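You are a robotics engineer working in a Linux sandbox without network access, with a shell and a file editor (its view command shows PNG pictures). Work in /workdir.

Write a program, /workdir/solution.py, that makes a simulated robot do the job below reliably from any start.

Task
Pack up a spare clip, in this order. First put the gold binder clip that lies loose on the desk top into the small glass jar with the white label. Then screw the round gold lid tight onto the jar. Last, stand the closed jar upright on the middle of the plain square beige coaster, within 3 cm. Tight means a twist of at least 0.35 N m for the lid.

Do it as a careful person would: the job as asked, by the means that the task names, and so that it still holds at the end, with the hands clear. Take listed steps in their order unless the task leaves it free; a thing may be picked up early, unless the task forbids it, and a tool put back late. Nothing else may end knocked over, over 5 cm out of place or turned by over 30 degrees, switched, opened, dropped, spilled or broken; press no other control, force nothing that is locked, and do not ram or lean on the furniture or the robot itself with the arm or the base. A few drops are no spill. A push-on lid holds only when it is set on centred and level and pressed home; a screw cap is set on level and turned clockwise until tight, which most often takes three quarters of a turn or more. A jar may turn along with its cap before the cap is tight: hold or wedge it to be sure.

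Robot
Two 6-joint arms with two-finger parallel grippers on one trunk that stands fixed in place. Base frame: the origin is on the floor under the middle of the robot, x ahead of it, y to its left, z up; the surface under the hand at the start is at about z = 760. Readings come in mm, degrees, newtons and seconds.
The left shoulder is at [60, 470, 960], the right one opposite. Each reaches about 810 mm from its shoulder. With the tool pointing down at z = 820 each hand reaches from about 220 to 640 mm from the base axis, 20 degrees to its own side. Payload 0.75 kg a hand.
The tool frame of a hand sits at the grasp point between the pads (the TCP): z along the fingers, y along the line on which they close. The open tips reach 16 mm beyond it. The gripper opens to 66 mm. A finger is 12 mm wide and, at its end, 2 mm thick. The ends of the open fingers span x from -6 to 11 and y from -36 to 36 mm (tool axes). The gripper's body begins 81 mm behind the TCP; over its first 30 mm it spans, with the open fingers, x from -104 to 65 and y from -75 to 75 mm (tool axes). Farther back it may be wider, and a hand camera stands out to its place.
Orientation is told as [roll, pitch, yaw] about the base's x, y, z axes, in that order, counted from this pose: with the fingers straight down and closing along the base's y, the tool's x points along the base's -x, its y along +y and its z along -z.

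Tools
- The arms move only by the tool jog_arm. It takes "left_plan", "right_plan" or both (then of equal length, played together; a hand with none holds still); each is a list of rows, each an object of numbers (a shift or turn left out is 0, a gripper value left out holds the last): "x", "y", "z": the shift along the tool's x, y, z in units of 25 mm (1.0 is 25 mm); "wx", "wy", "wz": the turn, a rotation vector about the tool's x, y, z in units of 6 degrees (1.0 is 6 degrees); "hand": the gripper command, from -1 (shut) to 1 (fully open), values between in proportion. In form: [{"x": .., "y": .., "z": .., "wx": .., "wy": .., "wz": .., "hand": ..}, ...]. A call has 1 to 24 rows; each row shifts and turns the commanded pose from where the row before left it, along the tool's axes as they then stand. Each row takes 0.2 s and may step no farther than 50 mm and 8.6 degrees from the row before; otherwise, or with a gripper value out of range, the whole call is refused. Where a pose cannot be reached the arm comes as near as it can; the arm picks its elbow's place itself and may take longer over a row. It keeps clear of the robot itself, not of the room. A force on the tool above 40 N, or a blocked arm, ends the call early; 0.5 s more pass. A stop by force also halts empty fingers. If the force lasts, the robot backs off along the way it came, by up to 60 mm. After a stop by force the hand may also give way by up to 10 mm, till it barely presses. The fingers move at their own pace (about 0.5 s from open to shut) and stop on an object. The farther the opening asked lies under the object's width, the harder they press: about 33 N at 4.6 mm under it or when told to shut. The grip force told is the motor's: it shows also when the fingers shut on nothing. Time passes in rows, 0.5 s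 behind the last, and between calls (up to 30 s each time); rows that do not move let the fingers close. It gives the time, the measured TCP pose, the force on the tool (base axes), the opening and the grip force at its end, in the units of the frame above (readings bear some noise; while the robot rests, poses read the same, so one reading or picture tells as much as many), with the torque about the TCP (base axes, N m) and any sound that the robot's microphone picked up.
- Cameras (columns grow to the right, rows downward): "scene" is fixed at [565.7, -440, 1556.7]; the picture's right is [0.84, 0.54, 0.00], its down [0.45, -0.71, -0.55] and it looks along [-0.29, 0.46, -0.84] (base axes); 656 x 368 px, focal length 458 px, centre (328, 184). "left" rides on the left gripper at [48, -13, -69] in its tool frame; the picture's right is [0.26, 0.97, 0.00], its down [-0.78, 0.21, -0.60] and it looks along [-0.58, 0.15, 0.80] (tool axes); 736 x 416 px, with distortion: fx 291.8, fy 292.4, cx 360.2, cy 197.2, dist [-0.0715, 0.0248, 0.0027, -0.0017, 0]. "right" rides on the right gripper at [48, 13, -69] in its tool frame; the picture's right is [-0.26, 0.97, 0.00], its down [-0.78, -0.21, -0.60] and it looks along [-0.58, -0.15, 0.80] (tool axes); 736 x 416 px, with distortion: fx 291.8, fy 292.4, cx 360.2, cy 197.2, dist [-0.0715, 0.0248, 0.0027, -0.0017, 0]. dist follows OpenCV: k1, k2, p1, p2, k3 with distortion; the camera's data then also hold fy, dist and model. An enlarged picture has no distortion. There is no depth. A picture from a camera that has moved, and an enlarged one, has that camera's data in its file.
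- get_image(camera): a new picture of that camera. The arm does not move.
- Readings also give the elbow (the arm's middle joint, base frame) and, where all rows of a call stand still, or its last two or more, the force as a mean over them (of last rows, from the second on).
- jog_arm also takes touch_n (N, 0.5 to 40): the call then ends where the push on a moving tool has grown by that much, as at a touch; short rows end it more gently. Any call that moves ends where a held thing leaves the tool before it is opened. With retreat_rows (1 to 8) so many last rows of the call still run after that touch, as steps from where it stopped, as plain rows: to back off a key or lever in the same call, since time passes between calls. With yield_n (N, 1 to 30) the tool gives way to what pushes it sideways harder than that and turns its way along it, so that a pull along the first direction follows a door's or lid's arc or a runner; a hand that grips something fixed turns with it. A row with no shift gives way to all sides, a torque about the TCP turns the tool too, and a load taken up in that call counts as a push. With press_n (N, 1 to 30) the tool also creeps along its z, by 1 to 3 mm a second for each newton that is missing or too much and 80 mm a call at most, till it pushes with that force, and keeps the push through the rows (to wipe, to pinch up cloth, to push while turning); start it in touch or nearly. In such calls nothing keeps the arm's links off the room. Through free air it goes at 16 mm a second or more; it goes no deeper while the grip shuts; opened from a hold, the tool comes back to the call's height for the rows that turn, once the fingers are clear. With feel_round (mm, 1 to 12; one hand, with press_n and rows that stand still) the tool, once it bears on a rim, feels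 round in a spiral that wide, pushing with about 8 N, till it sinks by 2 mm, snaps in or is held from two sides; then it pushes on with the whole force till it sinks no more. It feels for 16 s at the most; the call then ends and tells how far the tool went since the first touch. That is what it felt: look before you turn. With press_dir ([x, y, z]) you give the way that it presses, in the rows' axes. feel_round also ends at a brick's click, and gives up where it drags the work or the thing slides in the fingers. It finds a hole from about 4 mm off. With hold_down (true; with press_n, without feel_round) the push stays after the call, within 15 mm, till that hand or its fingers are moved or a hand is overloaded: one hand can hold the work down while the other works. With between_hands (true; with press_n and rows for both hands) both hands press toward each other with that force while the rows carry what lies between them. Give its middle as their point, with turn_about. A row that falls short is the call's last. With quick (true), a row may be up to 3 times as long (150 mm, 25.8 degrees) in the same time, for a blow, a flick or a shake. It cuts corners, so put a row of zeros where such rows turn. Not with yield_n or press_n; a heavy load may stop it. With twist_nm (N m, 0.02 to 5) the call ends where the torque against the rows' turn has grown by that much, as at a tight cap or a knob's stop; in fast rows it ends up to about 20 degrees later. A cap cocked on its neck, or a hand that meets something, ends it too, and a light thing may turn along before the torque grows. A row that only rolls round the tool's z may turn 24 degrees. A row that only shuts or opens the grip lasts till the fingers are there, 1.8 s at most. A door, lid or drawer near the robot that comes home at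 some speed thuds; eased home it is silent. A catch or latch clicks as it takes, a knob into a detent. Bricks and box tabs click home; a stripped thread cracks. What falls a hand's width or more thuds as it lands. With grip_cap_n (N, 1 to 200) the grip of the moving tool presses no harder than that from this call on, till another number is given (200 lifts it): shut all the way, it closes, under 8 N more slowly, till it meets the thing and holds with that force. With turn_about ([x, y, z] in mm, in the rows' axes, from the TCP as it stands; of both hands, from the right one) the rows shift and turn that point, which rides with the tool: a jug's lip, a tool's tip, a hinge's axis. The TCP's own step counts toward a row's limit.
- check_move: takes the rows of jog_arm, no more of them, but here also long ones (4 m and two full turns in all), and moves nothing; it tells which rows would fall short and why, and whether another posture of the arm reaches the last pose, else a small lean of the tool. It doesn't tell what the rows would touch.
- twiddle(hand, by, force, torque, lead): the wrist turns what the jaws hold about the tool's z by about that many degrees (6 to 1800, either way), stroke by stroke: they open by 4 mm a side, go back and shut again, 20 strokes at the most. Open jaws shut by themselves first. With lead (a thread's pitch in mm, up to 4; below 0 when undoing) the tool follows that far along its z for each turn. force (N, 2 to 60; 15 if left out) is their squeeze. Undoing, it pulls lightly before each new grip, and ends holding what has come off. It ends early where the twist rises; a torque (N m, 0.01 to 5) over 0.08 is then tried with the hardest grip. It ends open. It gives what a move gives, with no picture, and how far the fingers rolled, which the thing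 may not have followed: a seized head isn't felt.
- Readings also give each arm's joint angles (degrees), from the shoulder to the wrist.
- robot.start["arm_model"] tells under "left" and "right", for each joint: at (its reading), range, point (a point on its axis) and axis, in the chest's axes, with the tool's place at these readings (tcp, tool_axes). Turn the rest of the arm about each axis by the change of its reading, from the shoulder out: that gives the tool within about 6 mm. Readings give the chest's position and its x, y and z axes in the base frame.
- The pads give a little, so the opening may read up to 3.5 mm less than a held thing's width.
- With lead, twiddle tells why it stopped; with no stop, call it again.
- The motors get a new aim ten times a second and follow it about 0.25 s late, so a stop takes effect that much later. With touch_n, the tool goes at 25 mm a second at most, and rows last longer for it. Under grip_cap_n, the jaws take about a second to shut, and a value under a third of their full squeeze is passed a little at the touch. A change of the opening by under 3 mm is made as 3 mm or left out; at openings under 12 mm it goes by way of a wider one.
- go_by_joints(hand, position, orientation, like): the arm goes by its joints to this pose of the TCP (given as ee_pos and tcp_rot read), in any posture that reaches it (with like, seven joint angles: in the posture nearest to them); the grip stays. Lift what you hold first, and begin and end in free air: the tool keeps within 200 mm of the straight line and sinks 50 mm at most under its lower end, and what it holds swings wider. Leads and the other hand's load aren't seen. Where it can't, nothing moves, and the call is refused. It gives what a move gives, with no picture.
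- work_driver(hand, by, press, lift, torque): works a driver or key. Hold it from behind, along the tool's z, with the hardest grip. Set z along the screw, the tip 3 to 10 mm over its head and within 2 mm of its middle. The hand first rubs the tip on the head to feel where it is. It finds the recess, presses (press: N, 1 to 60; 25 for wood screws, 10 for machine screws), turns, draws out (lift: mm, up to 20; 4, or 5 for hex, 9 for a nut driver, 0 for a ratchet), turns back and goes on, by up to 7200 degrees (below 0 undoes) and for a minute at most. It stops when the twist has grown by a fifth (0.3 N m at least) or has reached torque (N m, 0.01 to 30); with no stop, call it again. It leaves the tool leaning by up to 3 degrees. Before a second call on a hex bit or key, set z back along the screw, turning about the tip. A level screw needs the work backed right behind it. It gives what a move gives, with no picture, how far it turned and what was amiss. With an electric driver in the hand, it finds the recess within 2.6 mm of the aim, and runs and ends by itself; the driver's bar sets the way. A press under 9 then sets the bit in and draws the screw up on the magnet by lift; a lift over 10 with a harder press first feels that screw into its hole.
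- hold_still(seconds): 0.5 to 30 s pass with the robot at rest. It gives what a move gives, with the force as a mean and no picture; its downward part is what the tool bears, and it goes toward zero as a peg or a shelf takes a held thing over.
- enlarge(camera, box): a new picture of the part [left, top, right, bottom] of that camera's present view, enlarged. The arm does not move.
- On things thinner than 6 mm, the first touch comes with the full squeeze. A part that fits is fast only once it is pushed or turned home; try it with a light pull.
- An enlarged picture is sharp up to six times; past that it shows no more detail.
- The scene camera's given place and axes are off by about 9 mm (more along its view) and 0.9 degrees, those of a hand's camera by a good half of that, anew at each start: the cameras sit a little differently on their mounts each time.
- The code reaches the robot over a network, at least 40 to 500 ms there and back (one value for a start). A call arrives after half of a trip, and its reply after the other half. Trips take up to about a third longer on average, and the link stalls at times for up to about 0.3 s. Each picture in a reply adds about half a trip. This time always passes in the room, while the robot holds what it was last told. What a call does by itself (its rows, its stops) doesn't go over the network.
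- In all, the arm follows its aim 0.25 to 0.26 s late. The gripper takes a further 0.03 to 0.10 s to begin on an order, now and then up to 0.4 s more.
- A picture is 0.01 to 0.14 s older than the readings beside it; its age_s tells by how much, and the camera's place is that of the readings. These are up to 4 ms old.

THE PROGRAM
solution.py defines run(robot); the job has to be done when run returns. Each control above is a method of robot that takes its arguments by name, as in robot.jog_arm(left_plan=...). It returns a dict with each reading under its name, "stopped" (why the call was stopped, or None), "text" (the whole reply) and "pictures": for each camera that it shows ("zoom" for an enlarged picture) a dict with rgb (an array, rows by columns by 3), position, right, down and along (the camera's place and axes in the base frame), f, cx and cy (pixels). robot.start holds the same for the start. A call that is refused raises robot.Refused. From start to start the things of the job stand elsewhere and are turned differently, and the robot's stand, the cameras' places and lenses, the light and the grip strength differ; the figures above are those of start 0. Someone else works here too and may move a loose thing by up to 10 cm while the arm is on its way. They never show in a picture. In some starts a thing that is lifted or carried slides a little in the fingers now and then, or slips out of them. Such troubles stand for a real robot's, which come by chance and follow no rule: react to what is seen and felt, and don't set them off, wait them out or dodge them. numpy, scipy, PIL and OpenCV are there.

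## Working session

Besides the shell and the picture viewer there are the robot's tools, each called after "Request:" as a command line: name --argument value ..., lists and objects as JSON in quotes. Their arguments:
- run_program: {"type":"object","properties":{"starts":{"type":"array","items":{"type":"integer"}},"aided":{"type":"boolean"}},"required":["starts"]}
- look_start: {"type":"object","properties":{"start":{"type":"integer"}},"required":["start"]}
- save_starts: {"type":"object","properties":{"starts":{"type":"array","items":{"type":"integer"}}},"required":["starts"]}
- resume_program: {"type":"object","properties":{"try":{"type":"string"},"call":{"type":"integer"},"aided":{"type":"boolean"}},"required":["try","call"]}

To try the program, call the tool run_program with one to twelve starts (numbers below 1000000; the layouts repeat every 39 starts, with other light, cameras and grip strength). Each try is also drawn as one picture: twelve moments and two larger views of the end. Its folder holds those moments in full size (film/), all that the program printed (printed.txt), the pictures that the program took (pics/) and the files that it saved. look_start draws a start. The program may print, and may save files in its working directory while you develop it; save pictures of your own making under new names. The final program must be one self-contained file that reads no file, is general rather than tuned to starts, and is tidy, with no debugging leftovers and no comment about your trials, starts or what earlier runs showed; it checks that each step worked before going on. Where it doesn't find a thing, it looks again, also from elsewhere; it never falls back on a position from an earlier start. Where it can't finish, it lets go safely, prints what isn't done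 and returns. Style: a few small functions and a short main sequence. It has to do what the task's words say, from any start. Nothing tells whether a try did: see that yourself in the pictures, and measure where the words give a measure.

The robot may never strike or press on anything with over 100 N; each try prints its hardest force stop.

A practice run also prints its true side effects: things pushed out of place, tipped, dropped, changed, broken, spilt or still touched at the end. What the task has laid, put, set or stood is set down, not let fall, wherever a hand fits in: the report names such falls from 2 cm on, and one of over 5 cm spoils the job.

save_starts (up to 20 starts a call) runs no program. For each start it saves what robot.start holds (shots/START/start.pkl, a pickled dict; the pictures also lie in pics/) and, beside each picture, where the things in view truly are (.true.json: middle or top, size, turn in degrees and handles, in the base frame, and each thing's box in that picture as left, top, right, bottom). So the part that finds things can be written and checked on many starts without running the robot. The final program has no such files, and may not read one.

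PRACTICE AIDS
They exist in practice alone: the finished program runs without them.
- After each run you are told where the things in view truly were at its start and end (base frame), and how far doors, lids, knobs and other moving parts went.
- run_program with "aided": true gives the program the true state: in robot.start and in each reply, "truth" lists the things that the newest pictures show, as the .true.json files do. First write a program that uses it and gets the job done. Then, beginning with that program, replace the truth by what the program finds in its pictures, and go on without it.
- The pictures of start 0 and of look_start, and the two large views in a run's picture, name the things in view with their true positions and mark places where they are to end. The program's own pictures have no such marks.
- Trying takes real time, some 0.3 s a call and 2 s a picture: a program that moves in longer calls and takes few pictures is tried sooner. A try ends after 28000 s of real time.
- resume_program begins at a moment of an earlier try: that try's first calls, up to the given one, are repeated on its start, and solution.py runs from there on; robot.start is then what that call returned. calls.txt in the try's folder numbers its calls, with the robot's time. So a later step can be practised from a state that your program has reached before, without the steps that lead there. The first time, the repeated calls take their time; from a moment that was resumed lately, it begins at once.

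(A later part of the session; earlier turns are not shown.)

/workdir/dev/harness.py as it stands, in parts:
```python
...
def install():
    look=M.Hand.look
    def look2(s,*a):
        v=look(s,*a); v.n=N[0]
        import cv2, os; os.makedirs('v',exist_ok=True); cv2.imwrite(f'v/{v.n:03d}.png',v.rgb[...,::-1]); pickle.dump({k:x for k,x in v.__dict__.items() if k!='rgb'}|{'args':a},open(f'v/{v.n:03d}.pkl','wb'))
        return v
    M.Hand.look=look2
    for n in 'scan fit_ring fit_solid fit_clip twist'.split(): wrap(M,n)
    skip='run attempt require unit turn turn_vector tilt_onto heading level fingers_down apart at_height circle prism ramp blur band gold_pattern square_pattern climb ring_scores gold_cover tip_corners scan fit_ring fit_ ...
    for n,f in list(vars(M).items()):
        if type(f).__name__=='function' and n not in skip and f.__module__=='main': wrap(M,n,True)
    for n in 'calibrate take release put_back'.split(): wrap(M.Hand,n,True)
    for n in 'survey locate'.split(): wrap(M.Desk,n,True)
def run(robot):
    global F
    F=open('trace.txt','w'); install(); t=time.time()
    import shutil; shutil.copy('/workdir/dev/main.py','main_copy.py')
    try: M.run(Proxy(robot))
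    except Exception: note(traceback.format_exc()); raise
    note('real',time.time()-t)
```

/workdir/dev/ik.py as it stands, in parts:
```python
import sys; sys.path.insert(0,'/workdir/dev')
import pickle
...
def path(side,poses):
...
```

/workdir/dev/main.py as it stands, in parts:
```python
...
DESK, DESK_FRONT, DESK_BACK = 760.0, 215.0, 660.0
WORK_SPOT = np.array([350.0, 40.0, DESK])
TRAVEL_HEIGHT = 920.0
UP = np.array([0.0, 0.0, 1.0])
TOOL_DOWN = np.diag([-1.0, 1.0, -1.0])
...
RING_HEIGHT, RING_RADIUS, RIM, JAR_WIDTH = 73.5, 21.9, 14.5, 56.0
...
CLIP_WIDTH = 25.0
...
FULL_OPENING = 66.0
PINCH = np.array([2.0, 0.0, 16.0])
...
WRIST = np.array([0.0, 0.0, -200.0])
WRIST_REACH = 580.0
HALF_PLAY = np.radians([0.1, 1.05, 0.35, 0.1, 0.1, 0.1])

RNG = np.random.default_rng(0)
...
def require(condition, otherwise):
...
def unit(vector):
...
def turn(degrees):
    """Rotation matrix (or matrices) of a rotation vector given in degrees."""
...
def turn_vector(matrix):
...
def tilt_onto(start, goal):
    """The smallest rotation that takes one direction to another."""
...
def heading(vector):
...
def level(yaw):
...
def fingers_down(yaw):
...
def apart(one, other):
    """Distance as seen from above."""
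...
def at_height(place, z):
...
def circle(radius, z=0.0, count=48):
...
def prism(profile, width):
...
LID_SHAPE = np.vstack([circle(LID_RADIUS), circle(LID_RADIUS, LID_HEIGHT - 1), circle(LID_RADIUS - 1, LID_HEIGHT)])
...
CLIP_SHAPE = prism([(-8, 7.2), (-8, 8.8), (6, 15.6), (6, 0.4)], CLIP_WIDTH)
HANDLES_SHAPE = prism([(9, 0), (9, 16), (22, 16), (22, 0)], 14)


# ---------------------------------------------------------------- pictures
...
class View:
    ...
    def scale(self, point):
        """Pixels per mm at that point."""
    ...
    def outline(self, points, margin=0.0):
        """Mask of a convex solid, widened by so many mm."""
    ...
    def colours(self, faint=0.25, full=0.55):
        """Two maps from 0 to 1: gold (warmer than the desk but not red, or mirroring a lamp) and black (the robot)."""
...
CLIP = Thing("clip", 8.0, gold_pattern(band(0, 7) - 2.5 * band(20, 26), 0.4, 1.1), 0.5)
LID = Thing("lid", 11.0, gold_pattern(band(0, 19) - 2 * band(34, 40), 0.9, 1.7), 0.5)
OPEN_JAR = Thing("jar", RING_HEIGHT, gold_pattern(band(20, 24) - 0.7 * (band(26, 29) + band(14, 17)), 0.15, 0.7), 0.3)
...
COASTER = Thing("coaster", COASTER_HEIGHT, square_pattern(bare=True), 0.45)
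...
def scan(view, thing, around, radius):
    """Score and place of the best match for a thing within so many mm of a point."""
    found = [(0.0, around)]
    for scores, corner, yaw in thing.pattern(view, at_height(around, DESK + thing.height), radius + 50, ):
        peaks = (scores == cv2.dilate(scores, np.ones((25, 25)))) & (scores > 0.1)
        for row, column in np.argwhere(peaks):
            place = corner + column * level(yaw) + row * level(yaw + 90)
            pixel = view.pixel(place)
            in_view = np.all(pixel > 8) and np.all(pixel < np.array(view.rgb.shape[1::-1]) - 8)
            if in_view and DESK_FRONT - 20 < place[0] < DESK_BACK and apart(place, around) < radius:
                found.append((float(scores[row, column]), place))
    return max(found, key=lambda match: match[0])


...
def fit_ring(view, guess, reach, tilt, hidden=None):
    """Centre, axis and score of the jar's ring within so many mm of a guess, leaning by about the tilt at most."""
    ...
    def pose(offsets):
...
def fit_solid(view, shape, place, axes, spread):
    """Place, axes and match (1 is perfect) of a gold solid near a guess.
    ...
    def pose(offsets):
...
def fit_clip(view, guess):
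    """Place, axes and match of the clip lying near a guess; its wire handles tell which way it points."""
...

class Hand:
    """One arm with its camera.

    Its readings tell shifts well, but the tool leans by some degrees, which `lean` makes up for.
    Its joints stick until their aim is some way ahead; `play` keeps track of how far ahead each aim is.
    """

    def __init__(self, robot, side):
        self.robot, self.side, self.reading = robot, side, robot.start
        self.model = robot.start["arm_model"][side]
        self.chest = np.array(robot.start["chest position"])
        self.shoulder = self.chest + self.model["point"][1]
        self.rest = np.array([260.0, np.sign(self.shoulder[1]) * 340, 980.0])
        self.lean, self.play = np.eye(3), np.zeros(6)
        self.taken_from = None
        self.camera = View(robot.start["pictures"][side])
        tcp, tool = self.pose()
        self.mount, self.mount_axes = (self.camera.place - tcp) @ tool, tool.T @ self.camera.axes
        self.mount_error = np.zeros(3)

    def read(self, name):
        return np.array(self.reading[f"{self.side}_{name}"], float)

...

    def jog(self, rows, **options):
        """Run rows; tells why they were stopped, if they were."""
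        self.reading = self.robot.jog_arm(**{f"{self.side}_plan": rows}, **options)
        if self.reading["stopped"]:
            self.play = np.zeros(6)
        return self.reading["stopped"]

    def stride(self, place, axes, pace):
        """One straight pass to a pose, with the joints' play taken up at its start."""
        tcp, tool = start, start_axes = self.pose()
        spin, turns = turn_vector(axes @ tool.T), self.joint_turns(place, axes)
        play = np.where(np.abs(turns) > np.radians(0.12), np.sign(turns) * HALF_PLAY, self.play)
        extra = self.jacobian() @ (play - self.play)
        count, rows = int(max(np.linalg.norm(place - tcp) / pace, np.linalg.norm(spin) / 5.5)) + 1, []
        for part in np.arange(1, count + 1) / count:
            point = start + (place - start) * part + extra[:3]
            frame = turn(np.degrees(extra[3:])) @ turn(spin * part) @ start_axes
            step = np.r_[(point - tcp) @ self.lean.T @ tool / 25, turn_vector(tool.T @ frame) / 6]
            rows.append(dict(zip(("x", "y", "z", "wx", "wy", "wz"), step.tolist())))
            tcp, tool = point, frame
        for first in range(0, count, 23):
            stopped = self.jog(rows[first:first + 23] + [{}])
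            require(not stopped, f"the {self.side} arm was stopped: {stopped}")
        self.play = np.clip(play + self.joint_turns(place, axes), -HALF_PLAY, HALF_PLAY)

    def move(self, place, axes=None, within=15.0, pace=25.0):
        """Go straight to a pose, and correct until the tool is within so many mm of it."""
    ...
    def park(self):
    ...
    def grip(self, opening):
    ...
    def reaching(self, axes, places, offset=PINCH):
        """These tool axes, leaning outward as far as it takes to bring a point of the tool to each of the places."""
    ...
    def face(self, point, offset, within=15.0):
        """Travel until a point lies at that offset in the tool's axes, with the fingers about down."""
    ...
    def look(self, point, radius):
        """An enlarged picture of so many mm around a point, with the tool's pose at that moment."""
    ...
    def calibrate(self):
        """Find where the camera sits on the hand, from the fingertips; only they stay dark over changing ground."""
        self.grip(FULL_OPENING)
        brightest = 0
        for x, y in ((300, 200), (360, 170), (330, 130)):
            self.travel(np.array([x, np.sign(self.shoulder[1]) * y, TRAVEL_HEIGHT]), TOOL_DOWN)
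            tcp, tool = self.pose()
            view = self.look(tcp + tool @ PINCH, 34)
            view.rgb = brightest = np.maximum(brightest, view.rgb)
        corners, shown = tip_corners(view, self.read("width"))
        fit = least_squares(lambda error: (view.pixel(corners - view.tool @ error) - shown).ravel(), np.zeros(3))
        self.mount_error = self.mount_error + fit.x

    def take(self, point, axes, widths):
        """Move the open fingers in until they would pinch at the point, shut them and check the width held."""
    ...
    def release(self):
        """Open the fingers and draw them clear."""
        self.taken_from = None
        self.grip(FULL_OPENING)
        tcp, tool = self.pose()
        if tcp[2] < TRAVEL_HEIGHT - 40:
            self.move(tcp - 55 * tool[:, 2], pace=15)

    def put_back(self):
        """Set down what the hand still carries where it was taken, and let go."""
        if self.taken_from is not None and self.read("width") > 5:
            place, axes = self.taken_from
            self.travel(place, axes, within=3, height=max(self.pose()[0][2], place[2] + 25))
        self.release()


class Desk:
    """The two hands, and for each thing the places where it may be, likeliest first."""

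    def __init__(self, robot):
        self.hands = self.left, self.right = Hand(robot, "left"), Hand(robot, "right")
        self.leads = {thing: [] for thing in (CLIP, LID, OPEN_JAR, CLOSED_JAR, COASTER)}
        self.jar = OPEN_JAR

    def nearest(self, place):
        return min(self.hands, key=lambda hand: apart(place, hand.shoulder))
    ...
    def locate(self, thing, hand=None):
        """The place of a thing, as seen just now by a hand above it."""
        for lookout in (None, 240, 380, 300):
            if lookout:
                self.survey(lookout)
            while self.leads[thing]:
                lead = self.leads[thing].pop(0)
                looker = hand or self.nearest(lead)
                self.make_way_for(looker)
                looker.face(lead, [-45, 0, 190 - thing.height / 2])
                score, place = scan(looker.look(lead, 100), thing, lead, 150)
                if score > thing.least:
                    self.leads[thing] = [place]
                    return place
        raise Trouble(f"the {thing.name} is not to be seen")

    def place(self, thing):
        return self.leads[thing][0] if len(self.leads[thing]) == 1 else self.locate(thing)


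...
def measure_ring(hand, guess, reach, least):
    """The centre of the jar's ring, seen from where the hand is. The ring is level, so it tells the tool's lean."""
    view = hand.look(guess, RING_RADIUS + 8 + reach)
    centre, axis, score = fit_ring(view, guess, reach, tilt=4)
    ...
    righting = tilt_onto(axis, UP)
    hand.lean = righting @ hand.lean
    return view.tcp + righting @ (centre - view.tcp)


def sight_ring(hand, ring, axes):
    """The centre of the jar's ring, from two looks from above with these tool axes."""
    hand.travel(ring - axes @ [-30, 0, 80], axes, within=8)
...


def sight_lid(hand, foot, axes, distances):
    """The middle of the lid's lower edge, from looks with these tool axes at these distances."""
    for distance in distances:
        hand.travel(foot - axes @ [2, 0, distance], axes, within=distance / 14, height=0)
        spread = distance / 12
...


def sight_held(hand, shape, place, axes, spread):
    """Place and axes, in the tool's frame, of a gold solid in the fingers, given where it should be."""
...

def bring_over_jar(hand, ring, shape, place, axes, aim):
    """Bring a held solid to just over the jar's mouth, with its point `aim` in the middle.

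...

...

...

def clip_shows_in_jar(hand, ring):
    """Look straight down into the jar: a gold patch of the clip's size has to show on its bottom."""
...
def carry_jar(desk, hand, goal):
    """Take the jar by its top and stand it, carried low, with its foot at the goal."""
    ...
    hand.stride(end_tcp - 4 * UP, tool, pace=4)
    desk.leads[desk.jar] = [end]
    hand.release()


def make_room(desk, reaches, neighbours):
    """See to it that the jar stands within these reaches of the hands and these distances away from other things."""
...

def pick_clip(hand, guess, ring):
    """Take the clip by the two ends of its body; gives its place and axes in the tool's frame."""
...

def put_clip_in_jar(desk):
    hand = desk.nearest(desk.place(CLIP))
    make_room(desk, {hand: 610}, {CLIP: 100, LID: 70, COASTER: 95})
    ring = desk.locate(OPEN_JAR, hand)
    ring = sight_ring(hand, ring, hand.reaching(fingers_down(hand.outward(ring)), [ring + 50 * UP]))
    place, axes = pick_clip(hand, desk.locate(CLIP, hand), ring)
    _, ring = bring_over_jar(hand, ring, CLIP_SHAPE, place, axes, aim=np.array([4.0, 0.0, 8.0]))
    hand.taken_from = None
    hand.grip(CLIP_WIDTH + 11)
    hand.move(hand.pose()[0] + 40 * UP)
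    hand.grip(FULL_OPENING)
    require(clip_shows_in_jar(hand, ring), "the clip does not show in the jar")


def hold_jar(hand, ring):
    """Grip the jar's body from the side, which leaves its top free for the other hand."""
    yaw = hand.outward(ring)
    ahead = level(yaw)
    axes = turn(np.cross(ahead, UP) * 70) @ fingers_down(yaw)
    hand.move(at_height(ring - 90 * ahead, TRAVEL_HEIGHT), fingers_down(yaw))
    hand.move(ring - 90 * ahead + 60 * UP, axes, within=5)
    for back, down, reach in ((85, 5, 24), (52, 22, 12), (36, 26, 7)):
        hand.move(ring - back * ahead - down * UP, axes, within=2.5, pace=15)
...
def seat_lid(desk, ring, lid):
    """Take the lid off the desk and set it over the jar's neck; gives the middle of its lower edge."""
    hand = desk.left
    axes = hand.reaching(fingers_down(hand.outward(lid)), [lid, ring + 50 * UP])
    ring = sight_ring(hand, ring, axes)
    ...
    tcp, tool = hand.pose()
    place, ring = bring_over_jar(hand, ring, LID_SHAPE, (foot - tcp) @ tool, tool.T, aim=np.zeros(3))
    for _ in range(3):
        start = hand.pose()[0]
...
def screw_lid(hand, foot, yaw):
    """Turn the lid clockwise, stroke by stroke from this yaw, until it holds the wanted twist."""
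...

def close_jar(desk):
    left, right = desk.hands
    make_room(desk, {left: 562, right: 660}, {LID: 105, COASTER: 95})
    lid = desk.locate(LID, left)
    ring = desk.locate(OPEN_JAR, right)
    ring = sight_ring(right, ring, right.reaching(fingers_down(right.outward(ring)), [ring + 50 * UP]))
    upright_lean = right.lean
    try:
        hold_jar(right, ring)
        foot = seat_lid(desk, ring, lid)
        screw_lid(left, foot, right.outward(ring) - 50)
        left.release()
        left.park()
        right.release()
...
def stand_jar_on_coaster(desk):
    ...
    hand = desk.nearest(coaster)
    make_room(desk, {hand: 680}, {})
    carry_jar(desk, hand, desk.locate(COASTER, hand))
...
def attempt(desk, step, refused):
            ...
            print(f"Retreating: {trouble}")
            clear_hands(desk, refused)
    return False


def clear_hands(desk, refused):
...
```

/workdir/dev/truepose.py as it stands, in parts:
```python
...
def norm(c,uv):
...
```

```bash
cd /workdir; cat > dev/ed.py <<'EOF'
import re,sys
P='/workdir/dev/main.py'
class Ed:
    def __init__(s): s.t=open(P).read()
    def rep(s,a,b):
        assert s.t.count(a)==1,(s.t.count(a),a); s.t=s.t.replace(a,b)
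    def fn(s,name,new):
        """replace a function or method (up to the next def/class/section at the same or lower indent)"""
        m=re.search(r'^( *)def '+name+r'\(',s.t,re.M); assert m,name
        ind=len(m.group(1)); e=re.compile(r'\n+(?=^ {0,%d}\S)'%ind,re.M).search(s.t,s.t.index(':\n',m.start()))
        end=e.start() if e else len(s.t.rstrip('\n'))
        if new.strip(): s.t=s.t[:m.start()]+new.strip('\n')+s.t[end:]
        else: s.t=s.t[:m.start()]+s.t[e.end():]
    def save(s): compile(s.t,P,'exec'); open(P,'w').write(s.t)
EOF
cat > /tmp/e1.py <<'EOF'
import sys; sys.path.insert(0,'/workdir/dev')
from ed import Ed
e=Ed()
e.rep("TRAVEL_HEIGHT = 920.0\n","CLEAR_HEIGHT = 900.0\n")
e.rep("HALF_PLAY = np.radians([0.1, 1.05, 0.35, 0.1, 0.1, 0.1])\n","HAND_CORNERS = np.array([PINCH] + [[x, y, -81.0] for x in (-104, 65) for y in (-75, 75)])\n")
e.rep("radius + 50, )","radius + 50)")
e.rep('''HANDLES_SHAPE = prism([(9, 0), (9, 16), (22, 16), (22, 0)], 14)
''','''HANDLES_SHAPE = prism([(9, 0), (9, 16), (22, 16), (22, 0)], 14)
CLIP_BOX = prism([(-8, 0), (-8, 16), (22, 16), (22, 0)], CLIP_WIDTH)
''')
e.rep('''    Its readings tell shifts well, but the tool leans by some degrees, which `lean` makes up for.
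''','''    Its readings tell shifts well, but the tool leans by some degrees; `leans` makes up for that, for each posture.
''')
e.rep('''        self.lean, self.play = np.eye(3), np.zeros(6)
''','''        self.leans, self.posture, self.play = {"down": np.eye(3)}, "down", np.zeros(6)
''')
e.rep('''    def read(self, name):
''','''    @property
    def lean(self):
        return self.leans.get(self.posture, self.leans["down"])

    def read(self, name):
''')
e.rep("hand.lean = righting @ hand.lean","hand.leans[hand.posture] = righting @ hand.lean")
e.rep('''    def jog(self, rows, **options):''','''    def half_play(self):
        """Half the dead band (rad) of each joint; the shoulder's grows with the load of a stretched arm."""
        tcp, tool = self.pose()
        return np.radians([0.12, 0.52 + apart(tcp + tool @ WRIST, self.shoulder) / 740, 0.45, 0.1, 0.15, 0.15])

    def jog(self, rows, **options):''')
e.rep("np.sign(turns) * HALF_PLAY","np.sign(turns) * self.half_play()")
e.rep("-HALF_PLAY, HALF_PLAY","-self.half_play(), self.half_play()")
e.fn('travel','''
    def travel(self, place, axes, within=15.0, posture="down"):
        """Go to a pose above everything on the desk; wide turns go by way of a pose with the fingers down."""
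        tcp, tool = self.pose()
        if tcp[2] < clear_height(tool) - 15:
            self.move(at_height(tcp, clear_height(tool)))
        if posture != self.posture or np.linalg.norm(turn_vector(axes @ tool.T)) > 100:
            yaw = self.outward((tcp + place) / 2)
            self.move(at_height(self.shoulder + 470 * level(yaw), CLEAR_HEIGHT + 60), fingers_down(yaw), within=25)
        self.posture = posture
        if place[2] < clear_height(axes) - 15:
            self.move(at_height(place, clear_height(axes)), axes)
        self.move(place, axes, within)
''')
e.rep('''class Hand:
''','''def clear_height(axes):
    """How high a tool with these axes has to be for the whole hand to pass over everything."""
    return CLEAR_HEIGHT - (HAND_CORNERS @ axes[2]).min()


class Hand:
''')
e.rep("self.rest = np.array([260.0, np.sign(self.shoulder[1]) * 340, 980.0])","self.outer = np.sign(self.shoulder[1])\n        self.rest = np.array([260.0, self.outer * 340, 980.0])")
e.rep("np.array([x, np.sign(self.shoulder[1]) * y, TRAVEL_HEIGHT])","np.array([x, self.outer * y, CLEAR_HEIGHT + 20])")
e.rep("if tcp[2] < TRAVEL_HEIGHT - 40:","if tcp[2] < CLEAR_HEIGHT - 20:")
e.fn('put_back','''
    def put_back(self):
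        """Set down what the hand still carries where it was taken, and let go."""
        if self.taken_from is not None and self.read("width") > 5:
            place, axes = self.taken_from
            if self.pose()[0][2] > place[2] + 50:
                self.travel(place + 25 * UP, axes)
            self.move(place + 25 * UP, axes, pace=15)
            self.move(place, axes, within=3, pace=8)
        self.release()
''')
e.rep('''    """The two hands, and for each thing the places where it may be, likeliest first."""''','''    """The two hands, where things were seen, and for each thing the places where it may be, likeliest first."""''')
e.rep("        self.jar = OPEN_JAR\n","        self.seen, self.jar = {}, OPEN_JAR\n")
e.rep("                    self.leads[thing] = [place]\n","                    self.seen[thing], self.leads[thing] = place, [place]\n")
e.rep("return self.leads[thing][0] if len(self.leads[thing]) == 1 else self.locate(thing)","return self.seen[thing] if thing in self.seen else self.locate(thing)")
e.rep("    desk.leads[desk.jar] = [end]\n","    desk.seen[desk.jar], desk.leads[desk.jar] = end, [end]\n")
e.rep("            clear_hands(desk, refused)\n","            clear_hands(desk, refused)\n            desk.seen.clear()\n")
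e.fn('sight_ring','''
def sight_ring(hand, ring, axes, posture="down"):
    """The centre of the jar's ring, from two looks from above with these tool axes."""
    hand.travel(ring + 80 * UP - 30 * axes[:, 2] + axes @ [28, 0, 28] * (posture == "down"), axes, 8, posture)
    ring = measure_ring(hand, ring, 24, 0.5)
    hand.move(ring + 52 * UP - 20 * axes[:, 2] + axes @ [20, 0, 20] * (posture == "down"), axes, within=3)
    return measure_ring(hand, ring, 8, 0.5)
''')
e.fn('sight_ring','''
def sight_ring(hand, ring, axes, posture="down"):
    """The centre of the jar's ring, from two looks from above with these tool axes."""
    away = unit(UP + level(heading(axes[:, 0] - axes[:, 2])) * (0.4 if posture == "down" else -0.4))
    hand.travel(ring + 85 * away, axes, 8, posture)
    ring = measure_ring(hand, ring, 24, 0.5)
    hand.move(ring + 56 * away, axes, within=3)
    return measure_ring(hand, ring, 8, 0.5)
''')
e.rep("hand.travel(foot - axes @ [2, 0, distance], axes, within=distance / 14, height=0)","hand.move(foot - axes @ [2, 0, distance], axes, within=distance / 14)")
e.fn('bring_over_jar','''
def bring_to_mouth(hand, ring, gold, solid, held, tool, depth, posture="down"):
    """Bring a held thing to the middle of the jar's mouth, its lowest point so deep inside.

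    `gold` and `solid` are the corners of its gold part and of all of it, `held` is its place and axes in the tool's
    frame. Gives the centre of the ring, and the thing's place in the tool's frame.
    """
    place, axes = held

    def goal(gap):
        corners = (place + solid @ axes.T) @ tool.T
        return at_height(ring - corners.mean(axis=0), ring[2] + RIM + gap - corners[:, 2].min())

    hand.travel(goal(26), tool, 3, posture)
    for gap, within in ((10, 1.5), (-depth, 2.0)):
        place, axes = sight_held(hand, gold, place, axes, [2, 2, 1, 0, 0, 0])
        view = hand.look(ring, 36)
        ring, _, score = fit_ring(view, ring, 5, 0, hidden=view.tcp + (place + gold @ axes.T) @ view.tool.T)
        require(score > 0.12, "the jar is not where it was")
        hand.move(goal(gap), tool, within, pace=8)
    return ring, place
''')
e.fn('clip_shows_in_jar','''
def clip_shows_in_jar(hand, ring, yaw):
    """Look straight down into the jar: a gold patch of the clip's size has to show on its bottom."""
    axes = fingers_down(yaw) @ turn([0, 50, 0])
    hand.move(ring + 140 * UP - axes @ (hand.mount + hand.mount_error), axes, within=4)
    view = hand.look(ring, 45)
    ring, _, score = fit_ring(view, ring, 20, 3)
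    area = view.colours()[0][view.outline(ring + circle(RING_RADIUS - 4))].sum() / view.scale(ring - 62 * UP) ** 2
    return score > 0.4 and 100 < area < 650
''')
e.fn('make_room','''
def make_room(desk, reaches, others):
    """See to it that the jar stands within these reaches of the hands, and off the others: (place, distance)."""
    jar = desk.place(desk.jar)
    carrier = desk.nearest(jar)

    def margin(spots):
        return np.min([reach - apart(spots, hand.shoulder) for hand, reach in reaches.items()]
                      + [apart(spots, place) - room for place, room in others], axis=0)

    if margin(jar) < 0 or jar[0] < DESK_FRONT + 40:
        spots = np.mgrid[280:480:5, -200:200:5, DESK:DESK + 1].reshape(3, -1).T
        merit = np.minimum(np.minimum(margin(spots), 660 - apart(spots, carrier.shoulder)), 20)
        carry_jar(desk, carrier, spots[np.argmax(merit - 0.02 * apart(spots, WORK_SPOT))])
''')
e.fn('pick_clip','''
def sight_clip(desk, hand=None):
    """Place and axes of the clip, seen from well above."""
    place = desk.locate(CLIP, hand) - CLIP.height * UP
    hand = hand or desk.nearest(place)
    hand.face(place, [-10, 0, 140], within=8)
    place, axes, match = fit_clip(hand.look(place, 40), place)
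    require(match > 0.55, "the clip is not where it was")
    return place, axes


def clip_grasp(hand, place, axes):
    """Tool axes that close across the clip's width, pitched so that it can be stood on end afterwards."""
    outward = hand.outward(place)
    return fingers_down(outward + (heading(axes[:, 0]) - outward + 90) % 180 - 90) @ turn([0, -20, 0])


def pick_clip(desk, hand):
    """Take the clip by the two sides of its body; gives its place and axes in the tool's frame."""
    place, axes = sight_clip(desk, hand)
    hand.grip(46)
    tool = hand.reaching(clip_grasp(hand, place, axes), [place])
    hand.travel(place - 135 * tool[:, 2], tool)
    for distance in (85, 48):
        hand.move(place + 4 * UP - tool @ [2, 0, distance], tool, within=3)
        place, axes, match = fit_solid(hand.look(place, 32), CLIP_SHAPE, place, axes, [distance / 14] * 2 + [3, 0, 0, 5])
        require(match > 0.6, "the clip is not where it was")
        tool = hand.reaching(clip_grasp(hand, place, axes), [place])
    pinch = place + axes @ [4, 0, 5 + 14 * abs(tool[2, 1])] - 2 * tool[:, 0]
    hand.take(pinch, tool, (CLIP_WIDTH - 4, CLIP_WIDTH + 3))
    tcp, tool = hand.pose()
    axes = tilt_onto(axes[:, 1], tool[:, 1] * np.sign(tool[:, 1] @ axes[:, 1])) @ axes
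    hand.move(tcp + 20 * UP, pace=10)
    return sight_held(hand, CLIP_SHAPE, (place - tcp) @ tool, tool.T @ axes, [2, 2, 1, 0, 0, 0])


def on_end(axes, yaw):
    """Tool axes at about this yaw that stand the clip, held with these axes, on the end away from the hand."""
    tool = fingers_down(yaw) @ turn([0, 70, 0])
    return tilt_onto(tool @ axes[:, 0] * -np.sign(axes[0, 0]), -UP) @ tool
''')
e.fn('put_clip_in_jar','''
def put_clip_in_jar(desk):
    """The jar's mouth is too narrow for the clip to pass flat, so it goes in end first."""
    place, axes = sight_clip(desk)
    hand = min(desk.hands, key=lambda one: max(np.linalg.norm(place + clip_grasp(one, place, axes) @ (WRIST - PINCH)
                                                              - one.shoulder), WRIST_REACH - 15))
    grasp = hand.reaching(clip_grasp(hand, place, axes), [place])
    make_room(desk, {hand: 660}, [(place - 70 * grasp[:, 2], 110), (desk.place(LID), 70), (desk.place(COASTER), 95)])
    ring = sight_jar(desk, hand)
    yaw = hand.outward(ring) - hand.outer * 135
    ring = sight_ring(hand, ring, on_end(grasp.T @ axes, yaw), "tipped")
    held = pick_clip(desk, hand)
    ring, _ = bring_to_mouth(hand, ring, CLIP_SHAPE, CLIP_BOX, held, on_end(held[1], yaw), 4, "tipped")
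    hand.taken_from = None
    hand.grip(CLIP_WIDTH + 14)
    hand.move(hand.pose()[0] + 35 * UP, pace=12)
    hand.grip(FULL_OPENING)
    require(clip_shows_in_jar(hand, ring, yaw), "the clip does not show in the jar")
''')
e.rep('''def sight_lid(hand''','''def sight_jar(desk, hand):
    """The centre of the jar's ring, seen with the fingers down."""
    ring = desk.locate(OPEN_JAR, hand)
    return sight_ring(hand, ring, hand.reaching(fingers_down(hand.outward(ring)), [ring + 70 * UP]))


def sight_lid(hand''')
e.rep('''    hand.move(at_height(ring - 90 * ahead, TRAVEL_HEIGHT), fingers_down(yaw))
    hand.move(ring - 90 * ahead + 60 * UP, axes, within=5)
''','''    hand.travel(ring - 90 * ahead + 60 * UP, axes, 5, "side")
''')
e.rep('''    place, ring = bring_over_jar(hand, ring, LID_SHAPE, (foot - tcp) @ tool, tool.T, aim=np.zeros(3))
''','''    ring, place = bring_to_mouth(hand, ring, LID_SHAPE, LID_SHAPE, ((foot - tcp) @ tool, tool.T), tool, -3)
''')
e.rep("[lid, ring + 50 * UP]","[lid, ring + 65 * UP]")
e.fn('close_jar','''
def close_jar(desk):
    left, right = desk.hands
    make_room(desk, {left: 560, right: 660}, [(desk.place(LID), 105), (desk.place(COASTER), 95)])
    lid = desk.locate(LID, left)
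    ring = sight_jar(desk, right)
    hold_jar(right, ring)
    foot = seat_lid(desk, ring, lid)
    screw_lid(left, foot, right.outward(ring) - 50)
    left.release()
    left.park()
    right.release()
''')
e.rep("make_room(desk, {hand: 680}, {})","make_room(desk, {hand: 680}, [])")
e.save()
EOF
python /tmp/e1.py; sed -i "s/scan fit_ring fit_solid fit_clip twist namedtuple/clear_height clip_grasp on_end scan fit_ring fit_solid fit_clip twist namedtuple/" dev/harness.py
cat > dev/tr.sh <<'EOF'
#!/bin/bash
# usage: tr.sh run [from-pattern] [lines] [c]   (c: with calls)
f=$(ls -d /workdir/runs/$1)/trace.txt
if [ -n "$4" ]; then cat $f; else grep -v '^ *#' $f; fi | grep -v '^ *scan' | grep -Ev '^ *(> (measure_ring|sight_held|release|put_back|locate)|< (measure_ring|sight_held))' | awk -v p="${2:-.}" '$0~p{f=1} f' | sed -E 's/([^ ]) +/\1 /g; s/\[ /[/g; s/\. /. /g' | cut -c1-190 | head -${3:-100}
EOF
chmod +x dev/tr.sh
```

```text
(no output)
```

Request:
run_program --starts '[23]' --aided true

```text
start 23: the program ran to its end; ended at 398 s after 298 calls; force stops 0; side effects: none; picture: runs/014_start23/film.png
truly, at the start (base frame, mm): binder clip middle [335.0, 112.0, 768.0], turned -149.0 degrees; bead jar top [390.0, 32.0, 764.0], turned -60.0 degrees; clip jar middle [390.0, 32.0, 804.0], turned -60.0 degrees; chipboard blank middle [408.0, -199.0, 762.0], turned 25.0 degrees; washi tape roll middle [550.0, -220.0, 767.0], turned -90.0 degrees; lid middle [470.0, 140.0, 767.0], turned -90.0 degrees; chipboard divider middle [615.0, -104.0, 761.0], turned -92.0 degrees; rubber stamp middle [540.0, 260.0, 792.0], turned -90.0 degrees; chipboard divider middle [615.0, 6.0, 761.0], turned -90.0 degrees; ink pad lid middle [540.0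, 360.0, 776.0], turned -90.0 degrees; ink pad middle [540.0, 360.0, 768.0], turned -90.0 degrees; chipboard divider middle [615.0, 116.0, 761.0], turned -88.0 degrees; artificial succulent middle [695.0, -403.0, 827.0], turned -90.0 degrees
truly, at the end (base frame, mm): binder clip middle [391.0, 25.0, 779.0], turned 76.0 degrees; bead jar top [390.0, 32.0, 764.0], turned -60.0 degrees; clip jar middle [390.0, 32.0, 804.0], turned -60.0 degrees; chipboard blank middle [408.0, -199.0, 762.0], turned 25.0 degrees; ink pad lid middle [540.0, 360.0, 776.0], turned -90.0 degrees; ink pad middle [540.0, 360.0, 768.0], turned -90.0 degrees; rubber stamp middle [540.0, 260.0, 792.0], turned -90.0 degrees; lid middle [470.0, 140.0, 767.0], turned -90.0 degrees; ink pad lid middle [540.0, 470.0, 776.0], turned -90.0 degrees; washi tape roll middle [550.0, -220.0, 767.0], turned -90.0 degrees; paint brush middle [280.0, 700.0, 764.0], turned -90.0 degrees; sponge middle [495.0, 645.0, 776.0]
truly, parts that move: stapler arm turns from 0 (shut) to 9 (open) degrees: -0 at the start, -0 to -0 on the way, -0 at the end
Retreating: the right arm cannot reach [338. -46. 893.]
Retreating: the right arm cannot reach [338. -46. 893.]
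Retreating: the right arm cannot reach [339. -46. 893.]
Retreating: the right arm cannot reach [339. -46. 893.]
While retreating: the right arm cannot reach [ 369. -116.  960.]
Retreating: the right arm cannot reach [338. -46. 893.]
Not done: close jar, stand jar on coaster
```

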